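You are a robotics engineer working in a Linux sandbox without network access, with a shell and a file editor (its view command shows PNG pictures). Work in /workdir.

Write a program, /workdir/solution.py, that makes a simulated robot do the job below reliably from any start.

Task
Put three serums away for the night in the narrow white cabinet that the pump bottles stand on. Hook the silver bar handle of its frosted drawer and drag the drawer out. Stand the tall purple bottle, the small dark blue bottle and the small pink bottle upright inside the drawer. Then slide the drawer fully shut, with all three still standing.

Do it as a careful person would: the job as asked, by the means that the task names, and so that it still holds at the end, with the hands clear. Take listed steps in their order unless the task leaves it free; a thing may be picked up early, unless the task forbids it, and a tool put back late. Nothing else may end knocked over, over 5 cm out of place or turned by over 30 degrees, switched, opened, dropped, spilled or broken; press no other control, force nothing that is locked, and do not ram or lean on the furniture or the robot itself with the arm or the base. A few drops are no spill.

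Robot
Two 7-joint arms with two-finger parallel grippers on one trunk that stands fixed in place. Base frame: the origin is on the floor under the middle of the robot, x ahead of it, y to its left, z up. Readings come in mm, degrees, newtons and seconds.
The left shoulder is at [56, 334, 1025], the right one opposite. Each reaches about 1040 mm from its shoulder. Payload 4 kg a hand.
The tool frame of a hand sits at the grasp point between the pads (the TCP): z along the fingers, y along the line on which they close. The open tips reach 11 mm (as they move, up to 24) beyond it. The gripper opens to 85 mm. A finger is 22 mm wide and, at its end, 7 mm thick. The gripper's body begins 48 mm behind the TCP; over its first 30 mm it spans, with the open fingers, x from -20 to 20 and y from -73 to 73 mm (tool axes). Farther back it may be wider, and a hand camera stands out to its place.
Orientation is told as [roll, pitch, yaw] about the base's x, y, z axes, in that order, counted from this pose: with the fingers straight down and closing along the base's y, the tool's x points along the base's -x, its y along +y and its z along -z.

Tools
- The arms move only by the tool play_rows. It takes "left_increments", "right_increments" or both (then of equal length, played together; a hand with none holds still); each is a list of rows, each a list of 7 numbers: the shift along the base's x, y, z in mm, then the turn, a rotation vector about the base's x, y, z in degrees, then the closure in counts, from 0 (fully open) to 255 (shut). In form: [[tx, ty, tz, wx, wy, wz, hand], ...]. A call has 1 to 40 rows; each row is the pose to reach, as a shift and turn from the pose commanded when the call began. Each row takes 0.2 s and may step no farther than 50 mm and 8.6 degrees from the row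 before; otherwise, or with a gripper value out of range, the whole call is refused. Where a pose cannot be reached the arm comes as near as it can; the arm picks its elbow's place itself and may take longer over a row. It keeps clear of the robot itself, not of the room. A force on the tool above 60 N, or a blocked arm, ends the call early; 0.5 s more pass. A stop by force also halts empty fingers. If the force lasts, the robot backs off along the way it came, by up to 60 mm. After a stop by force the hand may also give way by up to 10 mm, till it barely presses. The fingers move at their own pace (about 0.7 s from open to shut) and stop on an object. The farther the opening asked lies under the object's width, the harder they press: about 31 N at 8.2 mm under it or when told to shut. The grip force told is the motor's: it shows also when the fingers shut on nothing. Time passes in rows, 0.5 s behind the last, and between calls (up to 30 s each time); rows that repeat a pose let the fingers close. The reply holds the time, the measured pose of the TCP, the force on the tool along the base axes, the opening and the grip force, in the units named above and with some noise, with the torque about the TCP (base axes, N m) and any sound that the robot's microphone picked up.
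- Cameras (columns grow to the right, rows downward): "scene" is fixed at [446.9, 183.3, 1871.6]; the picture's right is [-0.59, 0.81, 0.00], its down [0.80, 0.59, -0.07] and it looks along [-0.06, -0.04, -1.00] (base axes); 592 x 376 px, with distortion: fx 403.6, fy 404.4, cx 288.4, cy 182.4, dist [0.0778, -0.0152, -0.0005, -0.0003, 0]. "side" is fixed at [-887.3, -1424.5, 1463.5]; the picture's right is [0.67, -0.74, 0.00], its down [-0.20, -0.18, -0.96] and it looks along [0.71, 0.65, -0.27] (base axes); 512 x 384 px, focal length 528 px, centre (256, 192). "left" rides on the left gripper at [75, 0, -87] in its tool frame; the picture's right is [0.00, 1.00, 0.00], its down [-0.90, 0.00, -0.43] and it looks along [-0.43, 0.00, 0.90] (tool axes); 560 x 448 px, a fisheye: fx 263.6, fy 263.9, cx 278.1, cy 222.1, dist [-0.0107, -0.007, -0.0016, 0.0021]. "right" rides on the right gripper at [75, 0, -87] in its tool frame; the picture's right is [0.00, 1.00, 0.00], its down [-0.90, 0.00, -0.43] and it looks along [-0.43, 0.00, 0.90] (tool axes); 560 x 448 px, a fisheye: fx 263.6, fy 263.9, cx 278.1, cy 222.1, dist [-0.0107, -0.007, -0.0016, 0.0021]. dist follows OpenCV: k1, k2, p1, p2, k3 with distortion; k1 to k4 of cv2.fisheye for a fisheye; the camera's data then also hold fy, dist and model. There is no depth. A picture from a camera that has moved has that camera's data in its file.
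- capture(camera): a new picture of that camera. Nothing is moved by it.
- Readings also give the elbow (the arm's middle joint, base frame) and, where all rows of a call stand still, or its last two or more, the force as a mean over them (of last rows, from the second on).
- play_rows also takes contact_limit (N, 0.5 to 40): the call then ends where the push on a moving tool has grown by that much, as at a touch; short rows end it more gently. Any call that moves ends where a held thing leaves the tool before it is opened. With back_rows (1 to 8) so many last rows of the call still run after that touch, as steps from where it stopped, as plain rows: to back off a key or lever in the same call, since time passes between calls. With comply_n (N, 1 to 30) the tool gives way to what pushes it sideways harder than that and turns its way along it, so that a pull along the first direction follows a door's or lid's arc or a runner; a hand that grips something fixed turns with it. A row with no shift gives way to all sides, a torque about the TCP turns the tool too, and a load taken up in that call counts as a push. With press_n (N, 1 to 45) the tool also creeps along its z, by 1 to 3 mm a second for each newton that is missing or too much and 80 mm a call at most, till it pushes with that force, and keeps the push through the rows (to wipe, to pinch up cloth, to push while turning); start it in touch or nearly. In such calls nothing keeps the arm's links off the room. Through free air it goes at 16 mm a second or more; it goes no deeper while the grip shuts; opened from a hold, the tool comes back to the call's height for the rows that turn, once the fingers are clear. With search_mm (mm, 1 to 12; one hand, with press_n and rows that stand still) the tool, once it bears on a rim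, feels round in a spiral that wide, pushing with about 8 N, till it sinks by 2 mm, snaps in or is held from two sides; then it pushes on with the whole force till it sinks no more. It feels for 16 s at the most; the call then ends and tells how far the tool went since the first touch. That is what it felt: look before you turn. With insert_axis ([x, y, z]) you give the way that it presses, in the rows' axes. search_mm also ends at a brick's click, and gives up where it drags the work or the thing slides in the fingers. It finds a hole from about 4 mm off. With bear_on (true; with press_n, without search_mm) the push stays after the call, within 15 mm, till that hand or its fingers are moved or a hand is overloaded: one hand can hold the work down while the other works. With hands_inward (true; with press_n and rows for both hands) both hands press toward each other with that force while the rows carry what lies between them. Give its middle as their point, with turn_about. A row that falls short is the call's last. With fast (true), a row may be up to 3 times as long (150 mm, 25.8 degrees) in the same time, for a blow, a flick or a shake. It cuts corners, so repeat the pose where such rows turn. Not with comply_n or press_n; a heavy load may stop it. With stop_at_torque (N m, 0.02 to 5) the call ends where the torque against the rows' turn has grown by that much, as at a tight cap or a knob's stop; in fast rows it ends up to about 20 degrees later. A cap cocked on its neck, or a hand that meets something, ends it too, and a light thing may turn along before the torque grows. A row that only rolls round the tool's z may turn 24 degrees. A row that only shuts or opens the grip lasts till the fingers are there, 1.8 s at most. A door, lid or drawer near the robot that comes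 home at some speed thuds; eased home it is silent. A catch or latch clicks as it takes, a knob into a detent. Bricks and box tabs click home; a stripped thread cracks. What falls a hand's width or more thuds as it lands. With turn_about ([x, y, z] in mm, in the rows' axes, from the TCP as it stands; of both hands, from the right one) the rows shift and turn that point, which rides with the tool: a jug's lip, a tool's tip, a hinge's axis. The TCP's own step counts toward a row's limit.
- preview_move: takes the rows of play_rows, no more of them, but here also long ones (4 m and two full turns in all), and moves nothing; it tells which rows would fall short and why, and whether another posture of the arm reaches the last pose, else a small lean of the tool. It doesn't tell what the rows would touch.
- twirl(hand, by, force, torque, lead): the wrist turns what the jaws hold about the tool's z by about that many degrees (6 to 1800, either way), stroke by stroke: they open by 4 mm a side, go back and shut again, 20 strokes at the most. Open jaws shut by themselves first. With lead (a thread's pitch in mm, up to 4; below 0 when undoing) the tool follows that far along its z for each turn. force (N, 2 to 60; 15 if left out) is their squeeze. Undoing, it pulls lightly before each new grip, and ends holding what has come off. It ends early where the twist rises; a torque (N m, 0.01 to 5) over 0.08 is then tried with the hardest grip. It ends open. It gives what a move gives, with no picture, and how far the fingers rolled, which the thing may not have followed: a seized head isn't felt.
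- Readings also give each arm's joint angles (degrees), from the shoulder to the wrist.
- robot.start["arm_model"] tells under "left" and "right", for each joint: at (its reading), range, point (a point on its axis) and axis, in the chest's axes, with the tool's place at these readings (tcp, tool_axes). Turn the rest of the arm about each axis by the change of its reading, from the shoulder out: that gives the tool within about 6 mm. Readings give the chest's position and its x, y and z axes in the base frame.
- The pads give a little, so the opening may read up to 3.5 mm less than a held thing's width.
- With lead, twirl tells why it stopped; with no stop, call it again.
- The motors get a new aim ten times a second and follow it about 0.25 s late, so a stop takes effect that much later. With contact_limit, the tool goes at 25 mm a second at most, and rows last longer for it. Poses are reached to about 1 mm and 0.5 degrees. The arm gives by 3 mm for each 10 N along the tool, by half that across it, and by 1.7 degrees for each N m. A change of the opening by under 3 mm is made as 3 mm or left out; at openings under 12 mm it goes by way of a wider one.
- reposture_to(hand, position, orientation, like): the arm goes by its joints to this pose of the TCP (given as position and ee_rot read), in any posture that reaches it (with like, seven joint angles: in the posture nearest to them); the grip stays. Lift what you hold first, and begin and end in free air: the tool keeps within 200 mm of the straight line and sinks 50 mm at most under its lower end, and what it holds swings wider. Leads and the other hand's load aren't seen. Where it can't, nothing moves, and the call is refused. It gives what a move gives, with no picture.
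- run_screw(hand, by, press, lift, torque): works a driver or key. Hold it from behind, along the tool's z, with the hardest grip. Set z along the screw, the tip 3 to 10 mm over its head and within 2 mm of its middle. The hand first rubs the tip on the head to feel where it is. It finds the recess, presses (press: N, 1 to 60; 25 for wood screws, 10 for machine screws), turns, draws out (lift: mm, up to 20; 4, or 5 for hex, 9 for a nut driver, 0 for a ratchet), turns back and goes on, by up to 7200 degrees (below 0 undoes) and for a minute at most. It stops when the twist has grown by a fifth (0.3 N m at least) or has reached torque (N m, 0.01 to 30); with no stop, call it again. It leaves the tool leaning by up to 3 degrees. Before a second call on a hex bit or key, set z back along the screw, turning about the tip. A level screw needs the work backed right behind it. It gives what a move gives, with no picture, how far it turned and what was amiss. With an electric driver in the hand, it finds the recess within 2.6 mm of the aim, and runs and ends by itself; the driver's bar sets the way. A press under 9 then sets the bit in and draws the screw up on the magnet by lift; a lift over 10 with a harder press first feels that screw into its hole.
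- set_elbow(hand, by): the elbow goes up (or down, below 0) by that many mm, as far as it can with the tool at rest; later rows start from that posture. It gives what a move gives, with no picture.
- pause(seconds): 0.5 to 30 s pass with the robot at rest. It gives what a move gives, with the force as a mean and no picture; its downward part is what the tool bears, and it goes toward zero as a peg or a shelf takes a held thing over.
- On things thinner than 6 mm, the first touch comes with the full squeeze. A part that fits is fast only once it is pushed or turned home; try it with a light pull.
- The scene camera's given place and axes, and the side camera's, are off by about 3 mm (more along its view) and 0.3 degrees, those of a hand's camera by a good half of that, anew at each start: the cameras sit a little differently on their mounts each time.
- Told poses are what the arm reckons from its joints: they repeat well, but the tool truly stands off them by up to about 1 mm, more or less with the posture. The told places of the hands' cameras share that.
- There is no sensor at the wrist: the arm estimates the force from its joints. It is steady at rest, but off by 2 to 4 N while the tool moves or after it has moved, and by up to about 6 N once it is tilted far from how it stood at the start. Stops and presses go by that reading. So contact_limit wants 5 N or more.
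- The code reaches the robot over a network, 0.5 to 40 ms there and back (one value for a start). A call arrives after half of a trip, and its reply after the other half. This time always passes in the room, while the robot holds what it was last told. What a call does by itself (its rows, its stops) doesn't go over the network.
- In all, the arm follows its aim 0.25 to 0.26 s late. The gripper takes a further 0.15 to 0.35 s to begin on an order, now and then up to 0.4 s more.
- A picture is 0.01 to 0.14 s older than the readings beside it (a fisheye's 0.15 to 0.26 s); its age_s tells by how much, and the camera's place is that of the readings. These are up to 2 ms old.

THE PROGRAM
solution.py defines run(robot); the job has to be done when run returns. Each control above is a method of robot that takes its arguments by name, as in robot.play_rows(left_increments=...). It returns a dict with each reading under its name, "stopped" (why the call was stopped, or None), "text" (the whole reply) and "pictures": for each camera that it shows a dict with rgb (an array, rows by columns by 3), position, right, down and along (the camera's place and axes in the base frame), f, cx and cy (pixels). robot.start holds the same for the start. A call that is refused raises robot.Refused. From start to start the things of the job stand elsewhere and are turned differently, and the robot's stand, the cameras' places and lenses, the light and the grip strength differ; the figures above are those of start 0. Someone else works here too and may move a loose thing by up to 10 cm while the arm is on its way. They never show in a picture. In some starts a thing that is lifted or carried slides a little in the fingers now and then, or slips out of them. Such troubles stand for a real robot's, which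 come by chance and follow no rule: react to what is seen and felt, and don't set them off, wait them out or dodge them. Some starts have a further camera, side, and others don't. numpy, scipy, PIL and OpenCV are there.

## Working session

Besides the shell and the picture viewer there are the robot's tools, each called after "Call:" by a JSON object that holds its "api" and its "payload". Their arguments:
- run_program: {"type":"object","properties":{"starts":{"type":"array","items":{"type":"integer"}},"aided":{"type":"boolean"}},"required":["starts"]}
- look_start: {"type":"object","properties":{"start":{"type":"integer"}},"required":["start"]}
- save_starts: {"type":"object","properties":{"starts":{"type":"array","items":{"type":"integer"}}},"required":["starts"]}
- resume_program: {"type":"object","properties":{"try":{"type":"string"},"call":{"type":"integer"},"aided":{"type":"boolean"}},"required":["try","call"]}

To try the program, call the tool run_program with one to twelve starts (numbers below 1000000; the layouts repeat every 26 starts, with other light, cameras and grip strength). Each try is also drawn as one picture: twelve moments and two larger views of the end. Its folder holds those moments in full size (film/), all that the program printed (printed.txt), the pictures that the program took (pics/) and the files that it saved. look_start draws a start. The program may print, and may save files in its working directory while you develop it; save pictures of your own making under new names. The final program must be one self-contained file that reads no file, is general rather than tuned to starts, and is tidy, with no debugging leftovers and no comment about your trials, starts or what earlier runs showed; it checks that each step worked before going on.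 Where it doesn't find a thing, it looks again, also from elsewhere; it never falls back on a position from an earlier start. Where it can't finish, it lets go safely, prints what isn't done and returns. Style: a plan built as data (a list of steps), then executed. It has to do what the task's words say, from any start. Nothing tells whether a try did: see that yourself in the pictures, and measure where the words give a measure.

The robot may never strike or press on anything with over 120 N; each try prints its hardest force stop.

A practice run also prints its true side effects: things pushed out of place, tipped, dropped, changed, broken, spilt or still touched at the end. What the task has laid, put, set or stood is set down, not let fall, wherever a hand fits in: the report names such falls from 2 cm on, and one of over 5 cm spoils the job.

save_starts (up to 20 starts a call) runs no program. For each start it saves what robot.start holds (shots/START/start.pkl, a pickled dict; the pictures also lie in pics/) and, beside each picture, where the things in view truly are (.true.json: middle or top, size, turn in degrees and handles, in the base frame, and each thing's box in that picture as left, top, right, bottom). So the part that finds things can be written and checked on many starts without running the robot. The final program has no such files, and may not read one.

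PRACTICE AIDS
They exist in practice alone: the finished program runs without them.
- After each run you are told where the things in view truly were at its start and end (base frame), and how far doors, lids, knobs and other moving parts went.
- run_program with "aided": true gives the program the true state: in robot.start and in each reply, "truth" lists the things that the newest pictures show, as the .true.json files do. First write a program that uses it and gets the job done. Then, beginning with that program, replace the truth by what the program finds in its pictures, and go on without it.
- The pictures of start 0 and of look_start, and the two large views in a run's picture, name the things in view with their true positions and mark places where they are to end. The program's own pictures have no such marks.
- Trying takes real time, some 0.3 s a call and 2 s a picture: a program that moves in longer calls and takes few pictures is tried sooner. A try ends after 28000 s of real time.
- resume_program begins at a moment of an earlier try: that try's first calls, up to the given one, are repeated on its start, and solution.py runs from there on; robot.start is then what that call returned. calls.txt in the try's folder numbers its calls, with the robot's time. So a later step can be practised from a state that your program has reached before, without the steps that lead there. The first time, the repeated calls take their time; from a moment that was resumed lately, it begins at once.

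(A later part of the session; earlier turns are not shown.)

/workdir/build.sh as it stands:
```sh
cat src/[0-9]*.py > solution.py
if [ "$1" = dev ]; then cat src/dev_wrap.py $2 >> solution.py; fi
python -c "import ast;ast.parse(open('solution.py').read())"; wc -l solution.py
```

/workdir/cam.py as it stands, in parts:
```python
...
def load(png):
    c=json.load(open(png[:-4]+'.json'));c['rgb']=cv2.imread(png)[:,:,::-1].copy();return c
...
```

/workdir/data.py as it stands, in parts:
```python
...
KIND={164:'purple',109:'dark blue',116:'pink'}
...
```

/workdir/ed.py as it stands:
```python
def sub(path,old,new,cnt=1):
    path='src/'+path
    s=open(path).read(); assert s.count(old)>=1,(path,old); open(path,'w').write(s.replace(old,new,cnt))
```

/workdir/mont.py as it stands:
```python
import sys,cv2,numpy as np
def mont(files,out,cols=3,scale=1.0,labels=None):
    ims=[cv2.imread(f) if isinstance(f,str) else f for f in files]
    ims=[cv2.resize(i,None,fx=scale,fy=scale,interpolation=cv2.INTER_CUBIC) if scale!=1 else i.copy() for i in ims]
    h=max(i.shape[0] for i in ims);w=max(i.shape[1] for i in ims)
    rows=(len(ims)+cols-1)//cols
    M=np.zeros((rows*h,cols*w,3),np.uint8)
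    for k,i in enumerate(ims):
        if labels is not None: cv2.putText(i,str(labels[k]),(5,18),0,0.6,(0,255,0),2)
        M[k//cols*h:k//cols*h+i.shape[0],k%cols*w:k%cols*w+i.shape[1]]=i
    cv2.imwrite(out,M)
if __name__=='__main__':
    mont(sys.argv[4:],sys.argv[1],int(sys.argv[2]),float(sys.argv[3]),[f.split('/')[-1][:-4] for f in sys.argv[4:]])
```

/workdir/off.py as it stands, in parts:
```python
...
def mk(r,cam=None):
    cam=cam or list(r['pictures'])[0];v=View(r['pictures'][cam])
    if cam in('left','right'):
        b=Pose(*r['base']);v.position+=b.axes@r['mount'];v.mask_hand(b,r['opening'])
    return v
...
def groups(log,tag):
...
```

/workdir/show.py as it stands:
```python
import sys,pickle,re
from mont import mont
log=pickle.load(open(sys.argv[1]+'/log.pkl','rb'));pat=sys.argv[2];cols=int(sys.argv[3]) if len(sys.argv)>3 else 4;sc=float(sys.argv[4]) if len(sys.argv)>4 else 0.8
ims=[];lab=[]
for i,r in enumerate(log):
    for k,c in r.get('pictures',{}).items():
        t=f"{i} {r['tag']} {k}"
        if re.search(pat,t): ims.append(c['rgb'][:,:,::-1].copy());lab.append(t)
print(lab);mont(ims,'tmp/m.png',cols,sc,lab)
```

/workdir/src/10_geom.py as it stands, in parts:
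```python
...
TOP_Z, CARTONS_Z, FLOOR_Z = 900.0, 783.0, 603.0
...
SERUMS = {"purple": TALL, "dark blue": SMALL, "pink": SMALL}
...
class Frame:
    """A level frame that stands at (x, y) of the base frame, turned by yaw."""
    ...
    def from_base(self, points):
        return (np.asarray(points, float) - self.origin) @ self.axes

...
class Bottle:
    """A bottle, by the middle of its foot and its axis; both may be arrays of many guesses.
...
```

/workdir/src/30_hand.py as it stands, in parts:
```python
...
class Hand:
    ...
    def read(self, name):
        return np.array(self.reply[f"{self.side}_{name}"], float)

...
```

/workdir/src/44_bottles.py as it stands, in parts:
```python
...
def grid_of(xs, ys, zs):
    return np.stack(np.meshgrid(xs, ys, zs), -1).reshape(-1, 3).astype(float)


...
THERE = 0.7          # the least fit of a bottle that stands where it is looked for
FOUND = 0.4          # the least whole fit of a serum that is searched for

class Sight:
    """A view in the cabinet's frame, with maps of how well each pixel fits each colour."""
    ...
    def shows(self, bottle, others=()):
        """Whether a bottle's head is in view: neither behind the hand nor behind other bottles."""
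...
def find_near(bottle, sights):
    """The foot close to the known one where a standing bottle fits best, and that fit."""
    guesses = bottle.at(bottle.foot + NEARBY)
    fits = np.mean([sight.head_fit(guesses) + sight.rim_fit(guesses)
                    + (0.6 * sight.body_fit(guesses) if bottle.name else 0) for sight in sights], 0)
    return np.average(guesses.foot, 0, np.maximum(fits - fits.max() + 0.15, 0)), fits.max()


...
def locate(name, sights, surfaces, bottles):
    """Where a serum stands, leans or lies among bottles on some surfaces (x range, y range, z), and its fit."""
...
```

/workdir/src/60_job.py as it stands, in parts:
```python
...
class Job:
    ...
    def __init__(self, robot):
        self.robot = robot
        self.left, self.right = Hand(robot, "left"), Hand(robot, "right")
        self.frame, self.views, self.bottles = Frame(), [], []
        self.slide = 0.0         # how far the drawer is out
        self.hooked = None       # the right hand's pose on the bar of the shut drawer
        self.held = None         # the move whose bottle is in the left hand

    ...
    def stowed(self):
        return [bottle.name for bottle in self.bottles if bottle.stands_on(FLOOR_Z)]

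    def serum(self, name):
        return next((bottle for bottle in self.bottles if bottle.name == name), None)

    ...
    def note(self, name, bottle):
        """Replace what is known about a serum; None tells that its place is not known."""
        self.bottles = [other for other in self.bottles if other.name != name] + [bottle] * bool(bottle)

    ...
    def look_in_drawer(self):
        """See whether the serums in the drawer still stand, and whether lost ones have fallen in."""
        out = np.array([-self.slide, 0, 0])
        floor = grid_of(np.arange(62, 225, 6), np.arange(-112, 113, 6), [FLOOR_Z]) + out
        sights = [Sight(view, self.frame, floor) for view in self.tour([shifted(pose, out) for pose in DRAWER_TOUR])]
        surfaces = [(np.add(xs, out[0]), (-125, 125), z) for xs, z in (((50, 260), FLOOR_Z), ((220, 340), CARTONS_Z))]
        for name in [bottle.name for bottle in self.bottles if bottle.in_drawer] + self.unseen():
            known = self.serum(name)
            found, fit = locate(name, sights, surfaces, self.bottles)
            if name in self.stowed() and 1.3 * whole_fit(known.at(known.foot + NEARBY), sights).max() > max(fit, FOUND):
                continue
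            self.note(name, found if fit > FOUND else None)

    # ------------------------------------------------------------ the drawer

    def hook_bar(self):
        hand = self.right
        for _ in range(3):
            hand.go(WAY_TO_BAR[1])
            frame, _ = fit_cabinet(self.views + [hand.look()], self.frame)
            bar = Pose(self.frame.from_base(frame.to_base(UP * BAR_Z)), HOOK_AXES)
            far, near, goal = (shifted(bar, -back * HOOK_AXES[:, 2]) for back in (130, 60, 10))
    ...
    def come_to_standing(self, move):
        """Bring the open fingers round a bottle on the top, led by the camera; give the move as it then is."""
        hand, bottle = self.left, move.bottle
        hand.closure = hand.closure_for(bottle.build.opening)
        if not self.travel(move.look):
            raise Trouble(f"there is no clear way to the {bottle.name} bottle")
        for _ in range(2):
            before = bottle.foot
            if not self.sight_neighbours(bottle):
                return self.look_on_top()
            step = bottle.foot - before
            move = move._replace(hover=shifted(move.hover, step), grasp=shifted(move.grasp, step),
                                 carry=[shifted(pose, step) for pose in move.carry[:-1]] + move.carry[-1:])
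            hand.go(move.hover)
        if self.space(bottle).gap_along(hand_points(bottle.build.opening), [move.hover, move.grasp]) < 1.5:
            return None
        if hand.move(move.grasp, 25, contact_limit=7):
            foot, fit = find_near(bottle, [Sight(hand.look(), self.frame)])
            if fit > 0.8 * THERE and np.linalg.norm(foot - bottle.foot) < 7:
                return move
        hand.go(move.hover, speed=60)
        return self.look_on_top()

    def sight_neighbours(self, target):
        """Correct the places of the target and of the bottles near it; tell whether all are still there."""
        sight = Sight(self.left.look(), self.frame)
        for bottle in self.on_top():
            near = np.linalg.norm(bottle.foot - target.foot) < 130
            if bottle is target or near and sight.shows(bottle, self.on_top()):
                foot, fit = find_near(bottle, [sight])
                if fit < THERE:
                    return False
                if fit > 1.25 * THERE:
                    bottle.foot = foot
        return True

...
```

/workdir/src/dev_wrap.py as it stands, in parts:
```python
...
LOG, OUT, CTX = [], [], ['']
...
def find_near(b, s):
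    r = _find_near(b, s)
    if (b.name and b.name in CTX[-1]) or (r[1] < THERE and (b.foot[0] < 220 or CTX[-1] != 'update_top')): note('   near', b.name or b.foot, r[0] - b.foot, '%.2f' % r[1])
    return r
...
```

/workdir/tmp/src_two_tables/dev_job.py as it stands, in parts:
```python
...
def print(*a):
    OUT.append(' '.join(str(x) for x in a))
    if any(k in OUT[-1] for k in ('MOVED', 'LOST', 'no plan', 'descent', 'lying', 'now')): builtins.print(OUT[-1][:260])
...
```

View /workdir/tmp/m.png

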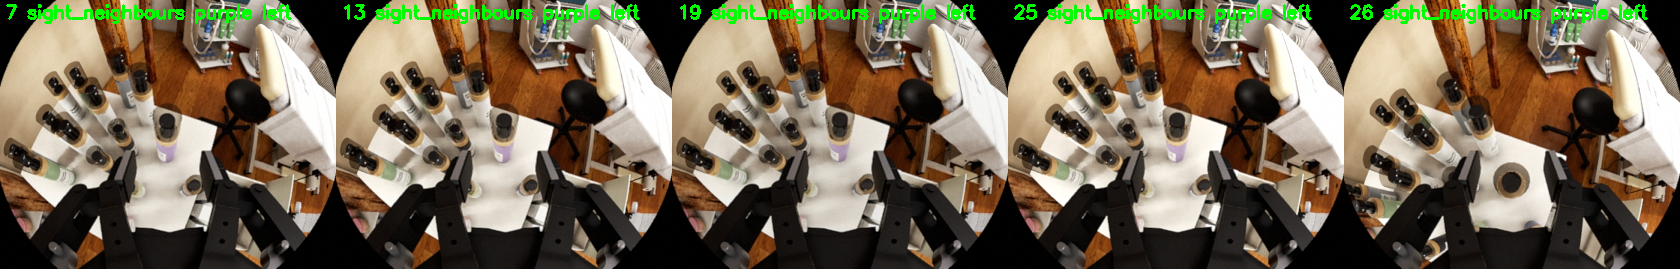

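```bash
cd /workdir && python - <<'E'
from ed import sub
s=open('src/60_job.py').read()
a=s.index('            known = self.serum(name)\n'); b=s.index('    # ------------------------------------------------------------ the drawer')
s=s[:a]+'''            if name not in self.stowed() or find_near(self.serum(name), sights)[1] < GLIMPSED:
                found, fit = locate(name, sights, surfaces, self.bottles)
                self.note(name, found if fit > FOUND else None)

'''+s[b:]
open('src/60_job.py','w').write(s)
sub('60_job.py','if fit > 0.8 * THERE and','if fit > GLIMPSED and')
sub('44_bottles.py','''FOUND = 0.4 ''','''GLIMPSED = 0.56      # the same where fingers or other bottles may hide much of it
FOUND = 0.4 ''')
sub('60_job.py','''                if fit < THERE:
                    return False
''','''                if fit < THERE and (bottle is target or bottle not in self.doubted):
                    self.doubted.append(bottle)
                    return False
''')
sub('60_job.py','''        self.held = None         # the move''','''        self.doubted = []        # bottles that have already led to a new survey
        self.held = None         # the move''')
sub('dev_wrap.py',"(b.name and b.name in CTX[-1]) or","(b.name and b.name in CTX[-1]) or b.in_drawer or")
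E
cat > t_loc2.py <<'E'
from off import *
import off,sys
from multiprocessing import Pool
def wf(bottle, sights):
    shown = np.array([[sight.shows(bottle)] for sight in sights])
    parts = [[fit(bottle) for fit in (sight.collar_fit, sight.body_fit, sight.pump_fit, sight.outline_fit, sight.rim_fit)] for sight in sights]
    collar, body, pump, outline, rim = np.maximum((shown * parts).sum(0), 0) / np.maximum(shown.sum(0), 3)
    return np.cbrt((collar + 0.005) * (body + 0.005) * (pump + 0.1)) * (1 + outline + W*rim)
W=float(os.environ.get('W',0))
if W: off.whole_fit=wf
def one(d):
    log=pickle.load(open(d+'/log.pkl','rb')); out=[]
    for g in groups(log,'look_in_drawer')[1:4]:
        g=g[:3]; f=Frame(*g[0]['frame']); sl=321
        floor=grid_of(np.arange(62,225,6),np.arange(-112,113,6),[FLOOR_Z])-[sl,0,0]
        S=[Sight(mk(r),f,floor) for r in g]
        T={KIND.get(round(t['size'][2])):t for r in g for t in r['truth'] if t['name']=='serum bottle' and t['centre'][2]<850}
        up={n:Bottle(n,SERUMS[n],f.from_base(np.r_[t['centre'][:2],603])) for n,t in T.items() if n and t['tilt']<3}
        surfaces=[(np.add(xs,-sl),(-125,125),z) for xs,z in (((50,260),FLOOR_Z),((220,340),CARTONS_Z))]
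        for n in SERUMS:
            b,fit=locate(n,S,surfaces,list(up.values()))
            tilt=np.degrees(np.arccos(min(b.axis[2],1)))
            t=T.get(n); err=t and np.linalg.norm(b.foot+b.axis*t['size'][2]/2-f.from_base(t['centre']))
            out.append((d[5:],n,t and t['tilt'],tilt,err,fit))
    return out
if __name__=='__main__':
    R=sum(Pool(2).map(one,sorted(glob.glob(sys.argv[1]))),[])
    A=[r for r in R if r[2] is None]; U=[r for r in R if r[2] is not None and r[2]<3]; Fl=[r for r in R if r[2] is not None and r[2]>=3]
    print('absent',len(A),np.sort([r[5] for r in A])[-6:])
    print('upright',len(U),np.sort([r[5] for r in U])[:8],'wrong',[(r[0],r[1],round(r[3]),round(r[4]),round(r[5],2)) for r in U if r[3]>1 or r[4]>8])
    print('fallen',[(round(r[2]),round(r[3]),round(r[4]),round(float(r[5]),2)) for r in Fl])
E
time python t_loc2.py 'runs/02[23]_start*'; time W=1 python t_loc2.py 'runs/02[23]_start*'
```

```text
absent 27 [0.26 0.26 0.26 0.26 0.26 0.27]
upright 118 [0.14 0.18 0.21 0.24 0.29 0.3  0.31 0.39] wrong [('022_start0', 'pink', 9, 3, np.float64(0.49)), ('022_start3', 'purple', 16, 16, np.float64(0.56)), ('022_start6', 'purple', 16, 15, np.float64(0.54)), ('023_start1', 'purple', 16, 18, np.float64(0.57)), ('023_start101', 'pink', 65, 53, np.float64(0.21)), ('023_start101', 'pink', 34, 25, np.float64(0.24)), ('023_start102', 'purple', 17, 12, np.float64(0.42)), ('023_start103', 'dark blue', 29, 13, np.float64(0.18)), ('023_start103', 'dark blue', 63, 39, np.float64(0.14)), ('023_start104', 'purple', 16, 11, np.float64(0.58)), ('023_start105', 'purple', 15, 12, np.float64(0.55)), ('023_start106', 'purple', 16, 16, np.float64(0.5)), ('023_start110', 'purple', 16, 13, np.float64(0.57)), ('023_start110', 'purple', 16, 14, np.float64(0.51)),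 ('023_start25', 'purple', 17, 14, np.float64(0.56)), ('023_start25', 'purple', 9, 6, np.float64(0.3))]
fallen [(90, 90, 4, 0.68), (90, 90, 4, 0.7), (90, 90, 4, 0.7), (26, 27, 1, 0.76), (26, 29, 2, 0.72), (26, 29, 3, 0.72), (90, 87, 5, 0.68), (90, 87, 5, 0.67), (90, 86, 7, 0.7), (90, 90, 1, 0.74), (90, 90, 2, 0.73)]
absent 27 [0.31 0.32 0.33 0.34 0.34 0.35]
upright 118 [0.17 0.22 0.28 0.28 0.34 0.36 0.4  0.48] wrong [('022_start0', 'pink', 9, 4, np.float64(0.58)), ('022_start3', 'purple', 23, 23, np.float64(0.78)), ('022_start6', 'purple', 17, 16, np.float64(0.78)), ('022_start6', 'purple', 17, 14, np.float64(0.7)), ('022_start7', 'purple', 24, 19, np.float64(0.76)), ('022_start7', 'purple', 16, 12, np.float64(0.69)), ('023_start1', 'purple', 23, 25, np.float64(0.76)), ('023_start101', 'pink', 15, 47, np.float64(0.28)), ('023_start101', 'pink', 16, 2, np.float64(0.28)), ('023_start103', 'dark blue', 29, 12, np.float64(0.22)), ('023_start104', 'purple', 12, 10, np.float64(0.75)), ('023_start105', 'purple', 16, 12, np.float64(0.7)), ('023_start106', 'purple', 24, 23, np.float64(0.71)), ('023_start107', 'purple', 24, 24, np.float64(0.66)), ('023_start108', 'purple', 22, 21, np.float64(0.76)), ('023_start110', 'purple', 25, 22, np.float64(0.76)), ('023_start110', 'purple', 25, 23, np.float64(0.67)), ('023_start25', 'purple', 17, 13, np.float64(0.79)), ('023_start25', 'purple', 24, 22, np.float64(0.77))]
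fallen [(90, 90, 5, 0.88), (90, 90, 6, 0.89), (90, 90, 5, 0.88), (26, 26, 1, 1.19), (26, 26, 2, 1.07), (26, 26, 2, 1.07), (90, 88, 4, 0.97), (90, 89, 4, 0.94), (90, 88, 4, 0.96), (90, 90, 1, 1.08), (90, 90, 2, 1.09)]
real	1m32.455s
user	2m43.989s
sys	0m4.625s

real	2m36.924s
user	4m38.823s
sys	0m9.251s
```

```bash
cd /workdir && sh build.sh dev
```

```text
1354 solution.py
```

Call:
{"api": "run_program", "payload": {"starts": [111,112,113,114,115,116,117,118,119,120,121,122], "aided": true}}

```text
start 111: the program ran to its end; ended at 278 s after 152 calls; force stops 0; side effects: none; picture: runs/024_start111/film.png
truly, at the start (base frame, mm): serum cabinet drawer middle [865.0, 207.0, 647.0], slid to 0.0 (shut 0.0, open 330.0); serum bottle middle [652.0, 212.0, 982.0], turned -71.0 degrees; serum bottle middle [729.0, 162.0, 955.0], turned -135.0 degrees; serum bottle middle [815.0, 131.0, 958.0], turned 55.0 degrees; serum bottle cap middle [652.0, 212.0, 1051.0], turned -71.0 degrees; serum bottle cap middle [729.0, 162.0, 1000.0], turned -135.0 degrees; serum bottle cap middle [764.0, 336.0, 1016.0], turned -53.0 degrees; serum bottle middle [768.0, 256.0, 959.0], turned -55.0 degrees; serum bottle middle [764.0, 336.0, 963.0], turned -53.0 degrees
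truly, at the end (base frame, mm): serum cabinet drawer middle [865.0, 207.0, 647.0], slid to -0.0 (shut 0.0, open 330.0); serum bottle middle [854.0, 83.0, 685.0], turned -121.0 degrees; serum bottle middle [880.0, 150.0, 658.0], turned -150.0 degrees; serum bottle middle [811.0, 128.0, 661.0], turned 2.0 degrees; serum bottle cap middle [854.0, 83.0, 754.0], turned -121.0 degrees; serum bottle cap middle [880.0, 150.0, 703.0], turned -150.0 degrees; serum bottle cap middle [764.0, 336.0, 1016.0], turned -53.0 degrees; cleanser bottle cap middle [852.0, 410.0, 1053.0], turned -41.0 degrees; serum bottle middle [764.0, 336.0, 963.0], turned -53.0 degrees; hydra serum box middle [887.0, 273.0, 693.0], turned -47.0 degrees; calm serum box middle [930.0, 230.0, 693.0], turned -43.0 degrees; firming serum box middle [844.0, 314.0, 693.0], turned -42.0 degrees; daily toner box middle [972.0, 187.0, 693.0], turned -46.0 degrees; serum bottle middle [768.0, 256.0, 959.0], turned -55.0 degrees; serum bottle middle [827.0, 285.0, 965.0], turned -57.0 degrees; cleanser bottle middle [852.0, 410.0, 984.0], turned -41.0 degrees
truly, parts that move: serum cabinet drawer slides from 0 (shut) to 330 (open) mm: 0 at the start, 0 to 321.8 on the way, -0 at the end; backrest release lever turns from 0 (shut) to 25 (open) degrees: -0 at the start, -0 to -0 on the way, -0 at the end
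The three serums stand in the drawer, and it is shut.

start 112: the program ran to its end; ended at 274 s after 152 calls; force stops 0; side effects: none; picture: runs/024_start112/film.png
truly, at the start (base frame, mm): serum cabinet drawer middle [900.0, 172.0, 647.0], slid to 0.0 (shut 0.0, open 330.0); serum bottle middle [866.0, 57.0, 982.0], turned -38.0 degrees; serum bottle middle [860.0, 124.0, 955.0], turned -135.0 degrees; serum bottle middle [786.0, 216.0, 958.0], turned -15.0 degrees; serum bottle cap middle [860.0, 124.0, 1000.0], turned -135.0 degrees
truly, at the end (base frame, mm): serum cabinet drawer middle [900.0, 172.0, 647.0], slid to -0.0 (shut 0.0, open 330.0); serum bottle middle [889.0, 47.0, 685.0], turned -109.0 degrees; serum bottle middle [915.0, 116.0, 658.0], turned -173.0 degrees; serum bottle middle [846.0, 92.0, 661.0], turned -74.0 degrees; serum bottle cap middle [889.0, 47.0, 754.0], turned -109.0 degrees; serum bottle cap middle [915.0, 116.0, 703.0], turned -173.0 degrees; hydra serum box middle [922.0, 237.0, 693.0], turned -48.0 degrees; calm serum box middle [965.0, 195.0, 693.0], turned -43.0 degrees; firming serum box middle [880.0, 279.0, 693.0], turned -42.0 degrees; daily toner box middle [1007.0, 151.0, 693.0], turned -46.0 degrees; serum bottle middle [899.0, 218.0, 959.0], turned -55.0 degrees; serum bottle cap middle [894.0, 298.0, 1016.0], turned -53.0 degrees; hydra serum box middle [982.0, 296.0, 693.0], turned -47.0 degrees; calm serum box middle [1025.0, 254.0, 693.0], turned -48.0 degrees; firming serum box middle [941.0, 340.0, 693.0], turned -45.0 degrees; daily toner box middle [1067.0, 213.0, 693.0], turned -47.0 degrees
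truly, parts that move: serum cabinet drawer slides from 0 (shut) to 330 (open) mm: 0 at the start, 0 to 320.9 on the way, -0 at the end; backrest release lever turns from 0 (shut) to 25 (open) degrees: -0 at the start, -0 to -0 on the way, -0 at the end
The three serums stand in the drawer, and it is shut.

start 113: the program ran to its end; ended at 275 s after 152 calls; force stops 0; side effects: none; picture: runs/024_start113/film.png
truly, at the start (base frame, mm): serum cabinet drawer middle [900.0, 172.0, 647.0], slid to 0.0 (shut 0.0, open 330.0); serum bottle middle [817.0, 174.0, 982.0], turned 109.0 degrees; serum bottle middle [853.0, 118.0, 955.0], turned -135.0 degrees; serum bottle middle [863.0, -16.0, 958.0], turned -125.0 degrees
truly, at the end (base frame, mm): serum cabinet drawer middle [900.0, 172.0, 647.0], slid to -0.0 (shut 0.0, open 330.0); serum bottle middle [891.0, 46.0, 685.0], turned 79.0 degrees; serum bottle middle [917.0, 113.0, 658.0], turned -149.0 degrees; serum bottle middle [848.0, 92.0, 661.0], turned -171.0 degrees; serum bottle cap middle [891.0, 46.0, 754.0], turned 79.0 degrees; serum bottle cap middle [917.0, 113.0, 703.0], turned -149.0 degrees; hydra serum box middle [922.0, 238.0, 693.0], turned -47.0 degrees; calm serum box middle [965.0, 195.0, 693.0], turned -43.0 degrees; daily toner box middle [1007.0, 151.0, 693.0], turned -46.0 degrees; firming serum box middle [880.0, 279.0, 693.0], turned -42.0 degrees; serum bottle middle [892.0, 212.0, 959.0], turned -55.0 degrees; serum bottle cap middle [889.0, 292.0, 1016.0], turned -53.0 degrees; hydra serum box middle [982.0, 296.0, 693.0], turned -47.0 degrees; calm serum box middle [1024.0, 255.0, 693.0], turned -48.0 degrees; serum bottle middle [889.0,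 292.0, 963.0], turned -53.0 degrees; daily toner box middle [1067.0, 214.0, 693.0], turned -47.0 degrees
truly, parts that move: serum cabinet drawer slides from 0 (shut) to 330 (open) mm: 0 at the start, 0 to 321.7 on the way, -0 at the end; backrest release lever turns from 0 (shut) to 25 (open) degrees: -0 at the start, -0 to -0 on the way, -0 at the end
The three serums stand in the drawer, and it is shut.

start 114: the program ran to its end; ended at 267 s after 151 calls; force stops 0; side effects: none; picture: runs/024_start114/film.png
truly, at the start (base frame, mm): serum cabinet drawer middle [900.0, 172.0, 647.0], slid to 0.0 (shut 0.0, open 330.0); serum bottle middle [724.0, 205.0, 982.0], turned 88.0 degrees; serum bottle middle [777.0, 114.0, 955.0], turned -135.0 degrees; serum bottle middle [901.0, 106.0, 958.0], turned 173.0 degrees; serum bottle cap middle [724.0, 205.0, 1051.0], turned 88.0 degrees; serum bottle cap middle [777.0, 114.0, 1000.0], turned -135.0 degrees; serum bottle cap middle [813.0, 287.0, 1016.0], turned -53.0 degrees; serum bottle middle [816.0, 208.0, 959.0], turned -55.0 degrees; serum bottle middle [813.0, 287.0, 963.0], turned -53.0 degrees
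truly, at the end (base frame, mm): serum cabinet drawer middle [900.0, 172.0, 647.0], slid to -0.0 (shut 0.0, open 330.0); serum bottle middle [888.0, 48.0, 685.0], turned 38.0 degrees; serum bottle middle [916.0, 115.0, 658.0], turned -147.0 degrees; serum bottle middle [846.0, 93.0, 661.0], turned 97.0 degrees; serum bottle cap middle [888.0, 48.0, 754.0], turned 38.0 degrees; serum bottle cap middle [916.0, 115.0, 703.0], turned -147.0 degrees; serum bottle cap middle [813.0, 287.0, 1016.0], turned -53.0 degrees; hydra serum box middle [922.0, 238.0, 693.0], turned -47.0 degrees; calm serum box middle [965.0, 195.0, 693.0], turned -43.0 degrees; firming serum box middle [880.0, 279.0, 693.0], turned -42.0 degrees; daily toner box middle [1007.0, 151.0, 693.0], turned -46.0 degrees; serum bottle middle [816.0, 208.0, 959.0], turned -55.0 degrees; serum bottle middle [813.0, 287.0, 963.0], turned -53.0 degrees; cleanser bottle cap middle [901.0, 361.0, 1053.0], turned -41.0 degrees; serum bottle middle [904.0, 190.0, 966.0], turned -41.0 degrees; serum bottle middle [875.0, 237.0, 965.0], turned -57.0 degrees
truly, parts that move: serum cabinet drawer slides from 0 (shut) to 330 (open) mm: 0 at the start, 0 to 322.8 on the way, -0 at the end; backrest release lever turns from 0 (shut) to 25 (open) degrees: -0 at the start, -0 to -0 on the way, -0 at the end
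The three serums stand in the drawer, and it is shut.

start 115: the program ran to its end; ended at 269 s after 151 calls; force stops 0; side effects: none; picture: runs/024_start115/film.png
truly, at the start (base frame, mm): serum cabinet drawer middle [935.0, 207.0, 647.0], slid to 0.0 (shut 0.0, open 330.0); serum bottle middle [768.0, 238.0, 982.0], turned 114.0 degrees; serum bottle middle [818.0, 83.0, 955.0], turned -135.0 degrees; serum bottle middle [877.0, 117.0, 958.0], turned 144.0 degrees; serum bottle cap middle [768.0, 238.0, 1051.0], turned 114.0 degrees
truly, at the end (base frame, mm): serum cabinet drawer middle [935.0, 207.0, 647.0], slid to -0.0 (shut 0.0, open 330.0); serum bottle middle [927.0, 79.0, 685.0], turned 60.0 degrees; serum bottle middle [953.0, 148.0, 658.0], turned -163.0 degrees; serum bottle middle [884.0, 125.0, 661.0], turned 49.0 degrees; serum bottle cap middle [927.0, 79.0, 754.0], turned 60.0 degrees; serum bottle cap middle [953.0, 148.0, 703.0], turned -163.0 degrees; serum bottle middle [857.0, 177.0, 959.0], turned -55.0 degrees; hydra serum box middle [958.0, 273.0, 693.0], turned -48.0 degrees; calm serum box middle [1001.0, 230.0, 693.0], turned -43.0 degrees; firming serum box middle [915.0, 314.0, 693.0], turned -42.0 degrees; daily toner box middle [1042.0, 186.0, 693.0], turned -46.0 degrees; serum bottle middle [945.0, 158.0, 966.0], turned -41.0 degrees; serum bottle middle [853.0, 256.0, 963.0], turned -53.0 degrees; serum bottle middle [915.0, 205.0, 965.0], turned -57.0 degrees; serum bottle cap middle [853.0, 256.0, 1016.0], turned -53.0 degrees; serum bottle middle [1006.0, 95.0, 986.0], turned -42.0 degrees
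truly, parts that move: serum cabinet drawer slides from 0 (shut) to 330 (open) mm: 0 at the start, 0 to 319.9 on the way, -0 at the end; backrest release lever turns from 0 (shut) to 25 (open) degrees: -0 at the start, -0 to -0 on the way, -0 at the end
The three serums stand in the drawer, and it is shut.

start 116: the program ran to its end; ended at 269 s after 152 calls; force stops 0; side effects: none; picture: runs/024_start116/film.png
truly, at the start (base frame, mm): serum cabinet drawer middle [900.0, 243.0, 647.0], slid to 0.0 (shut 0.0, open 330.0); serum bottle middle [737.0, 239.0, 982.0], turned 84.0 degrees; serum bottle middle [787.0, 122.0, 955.0], turned -135.0 degrees; serum bottle middle [873.0, 148.0, 958.0], turned 133.0 degrees; serum bottle cap middle [737.0, 239.0, 1051.0], turned 84.0 degrees
truly, at the end (base frame, mm): serum cabinet drawer middle [900.0, 243.0, 647.0], slid to -0.0 (shut 0.0, open 330.0); serum bottle middle [887.0, 117.0, 685.0], turned 31.0 degrees; serum bottle middle [915.0, 188.0, 658.0], turned -145.0 degrees; serum bottle middle [866.0, 145.0, 661.0], turned 48.0 degrees; serum bottle cap middle [887.0, 117.0, 754.0], turned 31.0 degrees; serum bottle cap middle [915.0, 188.0, 703.0], turned -145.0 degrees; serum bottle middle [826.0, 217.0, 959.0], turned -55.0 degrees; hydra serum box middle [922.0, 308.0, 693.0], turned -47.0 degrees; calm serum box middle [965.0, 266.0, 693.0], turned -43.0 degrees; serum bottle cap middle [822.0, 296.0, 1016.0], turned -53.0 degrees; firming serum box middle [880.0, 349.0, 693.0], turned -42.0 degrees; daily toner box middle [1007.0, 222.0, 693.0], turned -46.0 degrees; serum bottle middle [914.0, 199.0, 966.0], turned -41.0 degrees; serum bottle middle [822.0, 296.0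, 963.0], turned -53.0 degrees; serum bottle middle [885.0, 246.0, 965.0], turned -57.0 degrees; cleanser bottle cap middle [910.0, 370.0, 1053.0], turned -41.0 degrees
truly, parts that move: serum cabinet drawer slides from 0 (shut) to 330 (open) mm: 0 at the start, 0 to 321.1 on the way, -0 at the end; backrest release lever turns from 0 (shut) to 25 (open) degrees: -0 at the start, -0 to -0 on the way, -0 at the end
The three serums stand in the drawer, and it is shut.

start 117: the program ran to its end; ended at 272 s after 151 calls; force stops 0; side effects: none; picture: runs/024_start117/film.png
truly, at the start (base frame, mm): serum cabinet drawer middle [900.0, 101.0, 647.0], slid to 0.0 (shut 0.0, open 330.0); serum bottle middle [892.0, -90.0, 982.0], turned -17.0 degrees; serum bottle middle [860.0, 54.0, 955.0], turned -135.0 degrees; serum bottle middle [738.0, 33.0, 958.0], turned -170.0 degrees
truly, at the end (base frame, mm): serum cabinet drawer middle [900.0, 101.0, 647.0], slid to 0.1 (shut 0.0, open 330.0); serum bottle middle [892.0, -29.0, 685.0], turned -50.0 degrees; serum bottle middle [918.0, 40.0, 658.0], turned -121.0 degrees; serum bottle middle [848.0, 17.0, 661.0], turned 145.0 degrees; serum bottle cap middle [892.0, -29.0, 754.0], turned -50.0 degrees; serum bottle cap middle [918.0, 40.0, 703.0], turned -121.0 degrees; hydra serum box middle [922.0, 167.0, 693.0], turned -48.0 degrees; calm serum box middle [965.0, 124.0, 693.0], turned -43.0 degrees; firming serum box middle [880.0, 208.0, 693.0], turned -42.0 degrees; daily toner box middle [1007.0, 80.0, 693.0], turned -46.0 degrees; serum bottle middle [899.0, 148.0, 959.0], turned -55.0 degrees; serum bottle cap middle [895.0, 228.0, 1016.0], turned -53.0 degrees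; hydra serum box middle [982.0, 226.0, 693.0], turned -47.0 degrees; calm serum box middle [1024.0, 184.0, 693.0], turned -48.0 degrees; daily toner box middle [1067.0, 143.0, 693.0], turned -47.0 degrees; firming serum box middle [941.0, 269.0, 693.0], turned -45.0 degrees
truly, parts that move: serum cabinet drawer slides from 0 (shut) to 330 (open) mm: 0 at the start, 0 to 321.5 on the way, 0.1 at the end; backrest release lever turns from 0 (shut) to 25 (open) degrees: -0 at the start, -0 to -0 on the way, -0 at the end
The three serums stand in the drawer, and it is shut.

start 118: the program ran to its end; ended at 278 s after 153 calls; force stops 0; side effects: none; picture: runs/024_start118/film.png
truly, at the start (base frame, mm): serum cabinet drawer middle [900.0, 172.0, 647.0], slid to 0.0 (shut 0.0, open 330.0); serum bottle middle [880.0, 84.0, 982.0], turned 86.0 degrees; serum bottle middle [790.0, 55.0, 955.0], turned -135.0 degrees; serum bottle middle [882.0, -47.0, 958.0], turned -91.0 degrees; serum bottle cap middle [790.0, 55.0, 1000.0], turned -135.0 degrees; serum bottle cap middle [825.0, 229.0, 1016.0], turned -53.0 degrees; serum bottle middle [829.0, 149.0, 959.0], turned -55.0 degrees; serum bottle middle [825.0, 229.0, 963.0], turned -53.0 degrees
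truly, at the end (base frame, mm): serum cabinet drawer middle [900.0, 172.0, 647.0], slid to 0.0 (shut 0.0, open 330.0); serum bottle middle [920.0, 128.0, 685.0], turned 33.0 degrees; serum bottle middle [891.0, 59.0, 658.0], turned -175.0 degrees; serum bottle middle [848.0, 91.0, 661.0], turned -127.0 degrees; serum bottle cap middle [891.0, 59.0, 703.0], turned -175.0 degrees; serum bottle cap middle [920.0, 128.0, 754.0], turned 33.0 degrees; serum bottle middle [829.0, 149.0, 959.0], turned -55.0 degrees; hydra serum box middle [922.0, 238.0, 693.0], turned -47.0 degrees; calm serum box middle [965.0, 195.0, 693.0], turned -43.0 degrees; firming serum box middle [880.0, 279.0, 693.0], turned -42.0 degrees; daily toner box middle [1007.0, 151.0, 693.0], turned -46.0 degrees; serum bottle cap middle [825.0, 229.0, 1016.0], turned -53.0 degrees; serum bottle middle [917.0, 131.0, 966.0], turned -41.0 degrees; serum bottle middle [825.0, 229.0, 963.0], turned -53.0 degrees; serum bottle middle [887.0, 178.0, 965.0], turned -57.0 degrees; cleanser bottle cap middle [914.0, 303.0, 1053.0], turned -41.0 degrees
truly, parts that move: serum cabinet drawer slides from 0 (shut) to 330 (open) mm: 0 at the start, 0 to 321.9 on the way, 0 at the end; backrest release lever turns from 0 (shut) to 25 (open) degrees: -0 at the start, -0 to -0 on the way, -0 at the end
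The three serums stand in the drawer, and it is shut.

start 119: the program ran to its end; ended at 282 s after 152 calls; force stops 0; side effects: none; picture: runs/024_start119/film.png
truly, at the start (base frame, mm): serum cabinet drawer middle [900.0, 101.0, 647.0], slid to 0.0 (shut 0.0, open 330.0); serum bottle middle [682.0, 106.0, 982.0], turned 128.0 degrees; serum bottle middle [863.0, 57.0, 955.0], turned -135.0 degrees; serum bottle middle [963.0, -49.0, 958.0], turned 27.0 degrees; serum bottle cap middle [682.0, 106.0, 1051.0], turned 128.0 degrees; serum bottle cap middle [863.0, 57.0, 1000.0], turned -135.0 degrees
truly, at the end (base frame, mm): serum cabinet drawer middle [900.0, 101.0, 647.0], slid to -0.0 (shut 0.0, open 330.0); serum bottle middle [891.0, -26.0, 685.0], turned 87.0 degrees; serum bottle middle [916.0, 44.0, 658.0], turned -145.0 degrees; serum bottle middle [854.0, 14.0, 661.0], turned -20.0 degrees; serum bottle cap middle [891.0, -26.0, 754.0], turned 87.0 degrees; serum bottle cap middle [916.0, 44.0, 703.0], turned -145.0 degrees; hydra serum box middle [922.0, 167.0, 693.0], turned -48.0 degrees; calm serum box middle [965.0, 124.0, 693.0], turned -43.0 degrees; firming serum box middle [880.0, 208.0, 693.0], turned -42.0 degrees; daily toner box middle [1007.0, 80.0, 693.0], turned -46.0 degrees; serum bottle middle [902.0, 151.0, 959.0], turned -55.0 degrees; serum bottle cap middle [898.0, 231.0, 1016.0], turned -53.0 degrees; hydra serum box middle [982.0, 226.0, 693.0], turned -47.0 degrees; calm serum box middle [1025.0, 184.0, 693.0], turned -48.0 degrees; firming serum box middle [941.0, 269.0, 693.0], turned -45.0 degrees; daily toner box middle [1067.0, 143.0, 693.0], turned -47.0 degrees
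truly, parts that move: serum cabinet drawer slides from 0 (shut) to 330 (open) mm: 0 at the start, 0 to 321.2 on the way, -0 at the end; backrest release lever turns from 0 (shut) to 25 (open) degrees: -0 at the start, -0 to -0 on the way, -0 at the end
The three serums stand in the drawer, and it is shut.

start 120: the program ran to its end; ended at 273 s after 152 calls; force stops 0; side effects: none; picture: runs/024_start120/film.png
truly, at the start (base frame, mm): serum cabinet drawer middle [935.0, 207.0, 647.0], slid to 0.0 (shut 0.0, open 330.0); serum bottle middle [883.0, 70.0, 982.0], turned 151.0 degrees; serum bottle middle [877.0, 141.0, 955.0], turned -135.0 degrees; serum bottle middle [952.0, 26.0, 958.0], turned 163.0 degrees
truly, at the end (base frame, mm): serum cabinet drawer middle [935.0, 207.0, 647.0], slid to 0.0 (shut 0.0, open 330.0); serum bottle middle [923.0, 81.0, 685.0], turned 73.0 degrees; serum bottle middle [951.0, 151.0, 658.0], turned -152.0 degrees; serum bottle middle [882.0, 128.0, 661.0], turned 113.0 degrees; serum bottle cap middle [923.0, 81.0, 754.0], turned 73.0 degrees; serum bottle cap middle [951.0, 151.0, 703.0], turned -152.0 degrees; hydra serum box middle [958.0, 273.0, 693.0], turned -48.0 degrees; calm serum box middle [1001.0, 230.0, 693.0], turned -43.0 degrees; firming serum box middle [915.0, 314.0, 693.0], turned -42.0 degrees; daily toner box middle [1042.0, 186.0, 693.0], turned -46.0 degrees; serum bottle middle [916.0, 235.0, 959.0], turned -55.0 degrees; serum bottle cap middle [912.0, 315.0, 1016.0], turned -53.0 degrees; hydra serum box middle [1017.0, 332.0, 693.0], turned -47.0 degrees; calm serum box middle [1060.0, 290.0, 693.0], turned -48.0 degrees; serum bottle middle [1004.0, 218.0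, 966.0], turned -41.0 degrees; serum bottle middle [912.0, 315.0, 963.0], turned -53.0 degrees
truly, parts that move: serum cabinet drawer slides from 0 (shut) to 330 (open) mm: 0 at the start, 0 to 321.2 on the way, 0 at the end; backrest release lever turns from 0 (shut) to 25 (open) degrees: -0 at the start, -0 to -0 on the way, -0 at the end
The three serums stand in the drawer, and it is shut.

start 121: the program ran to its end; ended at 330 s after 213 calls; force stops 0; side effects: serum tipped; serum tipped; serum tipped; serum on the floor; serum/cap on the floor; serum was pushed out of place; picture: runs/024_start121/film.png
truly, at the start (base frame, mm): serum cabinet drawer middle [865.0, 207.0, 647.0], slid to 0.0 (shut 0.0, open 330.0); serum bottle middle [809.0, 130.0, 982.0], turned -23.0 degrees; serum bottle middle [741.0, 150.0, 955.0], turned -135.0 degrees; serum bottle middle [795.0, 32.0, 958.0], turned -54.0 degrees; serum bottle cap middle [741.0, 150.0, 1000.0], turned -135.0 degrees; serum bottle cap middle [777.0, 323.0, 1016.0], turned -53.0 degrees; serum bottle middle [780.0, 244.0, 959.0], turned -55.0 degrees; serum bottle cap middle [809.0, 130.0, 1051.0], turned -23.0 degrees; serum bottle middle [777.0, 323.0, 963.0], turned -53.0 degrees
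truly, at the end (base frame, mm): serum cabinet drawer middle [637.0, -20.0, 647.0], slid to 321.5 (shut 0.0, open 330.0); serum bottle middle [808.0, 173.0, 919.0], turned 0.0 degrees; serum cabinet drawer inside top [668.0, 10.0, 603.0], turned -45.0 degrees; serum bottle middle [626.0, -131.0, 658.0], turned 177.0 degrees; serum bottle middle [647.0, -70.0, 661.0], turned -65.0 degrees; serum bottle cap middle [626.0, -131.0, 703.0], turned 177.0 degrees; serum bottle cap middle [777.0, 323.0, 1016.0], turned -53.0 degrees; hydra serum box middle [660.0, 46.0, 693.0], turned -47.0 degrees; calm serum box middle [703.0, 3.0, 693.0], turned -43.0 degrees; serum bottle middle [777.0, 323.0, 963.0], turned -53.0 degrees; firming serum box middle [617.0, 87.0, 693.0], turned -42.0 degrees; daily toner box middle [744.0, -41.0, 693.0], turned -46.0 degrees; serum bottle middle [773.0, 244.0, 959.0], turned -55.0 degrees; serum bottle cap middle [904.0, 444.0, 1048.0], turned -57.0 degrees; serum bottle middle [890.0, 302.0, 986.0], turned -53.0 degrees; serum bottle cap middle [809.0, 241.0, 919.0], turned 0.0 degrees
truly, parts that move: serum cabinet drawer slides from 0 (shut) to 330 (open) mm: 0 at the start, 0 to 321.5 on the way, 321.5 at the end; backrest release lever turns from 0 (shut) to 25 (open) degrees: -0 at the start, -0 to -0 on the way, -0 at the end
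look_on_top  [6.9s]
recover purple  [8.7s]
look_on_top  [4.8s]
Stopped: the purple bottle is not in sight. Not done: stand the third serum in the drawer; slide the drawer shut; take the hand off the bar.

start 122: the program ran to its end; ended at 267 s after 151 calls; force stops 0; side effects: none; picture: runs/024_start122/film.png
truly, at the start (base frame, mm): serum cabinet drawer middle [900.0, 172.0, 647.0], slid to 0.0 (shut 0.0, open 330.0); serum bottle middle [861.0, 38.0, 982.0], turned 161.0 degrees; serum bottle middle [776.0, 115.0, 955.0], turned -135.0 degrees; serum bottle middle [860.0, 113.0, 958.0], turned 45.0 degrees
truly, at the end (base frame, mm): serum cabinet drawer middle [900.0, 172.0, 647.0], slid to -0.0 (shut 0.0, open 330.0); serum bottle middle [891.0, 47.0, 685.0], turned 84.0 degrees; serum bottle middle [917.0, 116.0, 658.0], turned -147.0 degrees; serum bottle middle [848.0, 92.0, 661.0], turned -29.0 degrees; serum bottle cap middle [891.0, 47.0, 754.0], turned 84.0 degrees; serum bottle cap middle [917.0, 116.0, 703.0], turned -147.0 degrees; serum bottle cap middle [812.0, 288.0, 1016.0], turned -53.0 degrees; hydra serum box middle [922.0, 238.0, 693.0], turned -47.0 degrees; calm serum box middle [965.0, 195.0, 693.0], turned -43.0 degrees; firming serum box middle [880.0, 279.0, 693.0], turned -42.0 degrees; daily toner box middle [1007.0, 151.0, 693.0], turned -46.0 degrees; serum bottle middle [815.0, 209.0, 959.0], turned -55.0 degrees; serum bottle middle [812.0, 288.0, 963.0], turned -53.0 degrees; cleanser bottle cap middle [900.0, 362.0, 1053.0], turned -41.0 degrees; serum bottle middle [903.0, 190.0, 966.0], turned -41.0 degrees; serum bottle middle [874.0, 238.0, 965.0], turned -57.0 degrees
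truly, parts that move: serum cabinet drawer slides from 0 (shut) to 330 (open) mm: 0 at the start, 0 to 321.3 on the way, -0 at the end; backrest release lever turns from 0 (shut) to 25 (open) degrees: -0 at the start, -0 to -0 on the way, -0 at the end
The three serums stand in the drawer, and it is shut.
```

```bash
cd /workdir; grep -vE "stop set|near (pink|dark)" runs/024_start121/out.txt | cut -c1-150; python show.py runs/024_start121 'purple|look_on_top' 5 0.6; grep -h "^sag" runs/02[34]_*/out.txt | awk '{print $(NF-1)}' | sort -n | tail -8 | tr '\n' ' '; grep -h "^set_down" runs/02[34]_*/out.txt | tr -d '[]' | awk '{print $4}' | sort -n | tail -12 | tr '\n' ' '
```

```text
update_top 5 views 14 bottles unseen [] frame [722.5  68.6  45.1] [2.2s]
drag_to 320.9 w11.5 [0.0s]
choose purple [105.1 -15.1 900. ]  gap 17 yaw -60 pitch 40 away [  0.   0. 165.] place [103.3 -80.6 717.7] p40 [1.1s]
   near purple [ 0.1 -1.5  0. ] 1.29
   near purple [ 0.6 -1.1  0. ] 1.41
   near purple [-0.8  0.4  0. ] 1.06
come_to_standing purple True q[-9, 45, -45, 79, 76, 28, -55] [0.5s]
sag purple -0.5 [0.0s]
take purple True w35.6 [0.1s]
   stop carry purple stopped in row 7 (left hand): the held thing left the tool; the commanded pose is now the measured one
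   locate purple [-57.3 -66.7 791.2] tilt 26 F 0.07
look_in_drawer [] [1.7s]
   locate purple [ 74.2 -42.9 918.5] tilt 90 F 0.46
update_top 5 views 13 bottles unseen ['purple'] frame [722.5  68.6  45.1] [6.5s]
look_on_top  [6.9s]
recover purple  [8.7s]
carry purple None q[37, 42, -31, 68, 86, 85, -104] [8.7s]
choose dark blue [ 71.8  45.9 900. ]  gap 21 yaw -60 pitch 35 away [ 0.  0. 60.] place [113.4 -70.3 674.5] p35 [1.1s]
come_to_standing dark blue True q[-12, 41, -42, 102, 126, 25, -111] [0.4s]
sag dark blue -3.5 [0.1s]
take dark blue True w29.7 [0.2s]
set_down [0.  0.5 1.8] [0.0s]
carry dark blue True q[-5, 68, -64, 94, 121, 18, -62] [0.1s]
   locate purple [-205.2  -75.2  607.6] tilt 14 F 0.10
look_in_drawer ['dark blue'] [1.4s]
choose pink [ 27.6 -74.5 900. ]  gap 14 yaw -67 pitch 35 away [ 0.  0. 60.] place [168.6 -40.3 674.5] p35 [1.2s]
come_to_standing pink True q[5, 46, -30, 84, 104, 16, -89] [0.4s]
sag pink -0.5 [0.0s]
take pink True w29.7 [0.1s]
set_down [-0.6 -0.3  0.8] [0.0s]
carry pink True q[12, 52, -40, 104, 139, 39, -124] [0.1s]
   locate purple [-88.1  46.9 621.5] tilt 88 F 0.11
look_in_drawer ['dark blue', 'pink'] [1.5s]
choose NONE [0.0s]
   locate purple [ 74.7 -42.2 918.5] tilt 90 F 0.42
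update_top 5 views 13 bottles unseen ['purple'] frame [722.5  68.6  45.1] [4.5s]
look_on_top  [4.8s]
   locate purple [-87.5  45.5 621.5] tilt 90 F 0.11
look_in_drawer ['dark blue', 'pink'] [1.2s]
choose NONE [0.0s]
['7 sight_neighbours purple left', '8 sight_neighbours purple left', '9 come_to_standing purple left', '10 take purple left', '14 look_on_top left', '15 look_on_top left', '16 look_on_top left', '17 look_on_top left', '18 look_on_top left', '33 look_on_top left', '34 look_on_top left', '35 look_on_top left', '36 look_on_top left', '37 look_on_top left']
1.0 1.0 2.5 2.5 2.5 2.5 22.0 35.5 1.6 1.7 1.8 2. 2.7 3. 4. 4.1 4.5 23.2 39.5 61.2 
```

View /workdir/tmp/m.png

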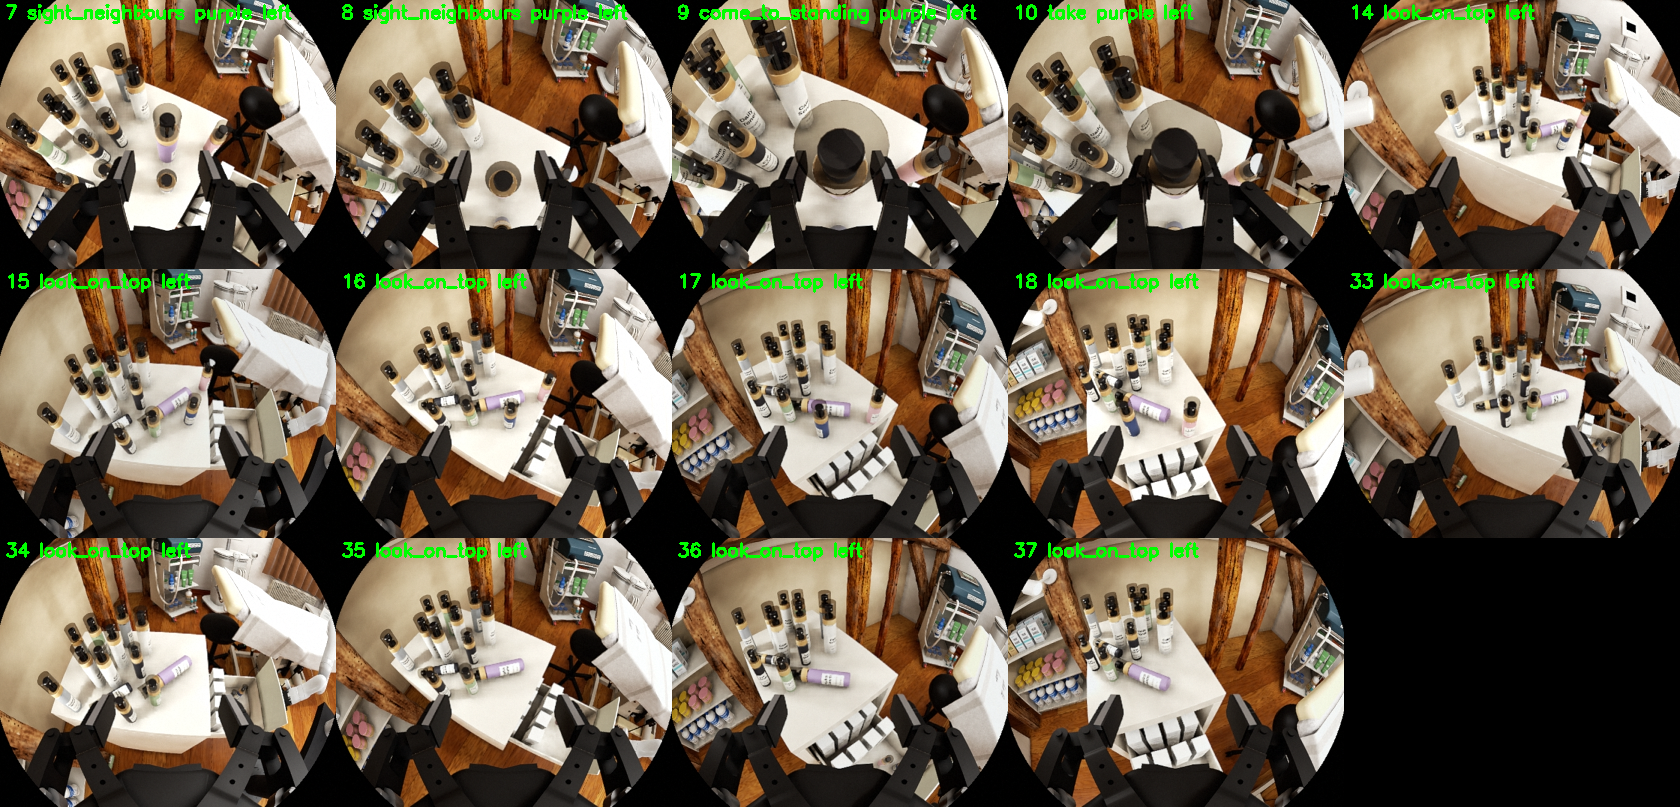

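```bash
cd /workdir && python - <<'E'
import glob,re
n=0
for f in sorted(glob.glob('runs/0[12]*/out.txt')):
    L=open(f).read().split('\n'); cur=None; ev=[]; drop=False
    for l in L:
        m=re.match(r'(?:choose|take|approach) (purple|dark blue|pink)',l)
        if m: cur=m.group(1)
        if l.startswith('DROP'): drop=True
        m=re.match(r'set_down \[(.*?)\]',l)
        if m and float(m.group(1).split()[2])>6: ev.append((cur,float(m.group(1).split()[2])))
        if 'left the tool' in l: ev.append((cur,'OUT'))
    if any(l.startswith('set_down') for l in L): n+=1
    if ev: print(f[5:-8],ev)
print(n)
E
grep -h "^choose" runs/02[34]*/out.txt | grep -o "away \[[^]]*\]" | tr -d '[]' | awk '{print $4}' | sort -n | uniq -c
```

```text
013_start12 [(None, 'OUT')]
018_start14 [('pink', 48.5)]
018_start25 [('dark blue', 'OUT')]
018_start9 [('purple', 6.6), ('dark blue', 60.1)]
019_start18 [('purple', 25.4)]
020_start0 [('purple', 'OUT')]
020_start1 [('dark blue', 17.9)]
022_start1 [('dark blue', 'OUT'), ('pink', 22.7)]
022_start6 [('pink', 42.3), ('purple', 10.4)]
023_start1 [('purple', 39.5)]
023_start103 [('purple', 23.2)]
024_start116 [('pink', 61.2)]
024_start121 [('purple', 'OUT')]
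56
     77 60.
      1 130.
      2 165.
      1 208.3
      2 220.
```

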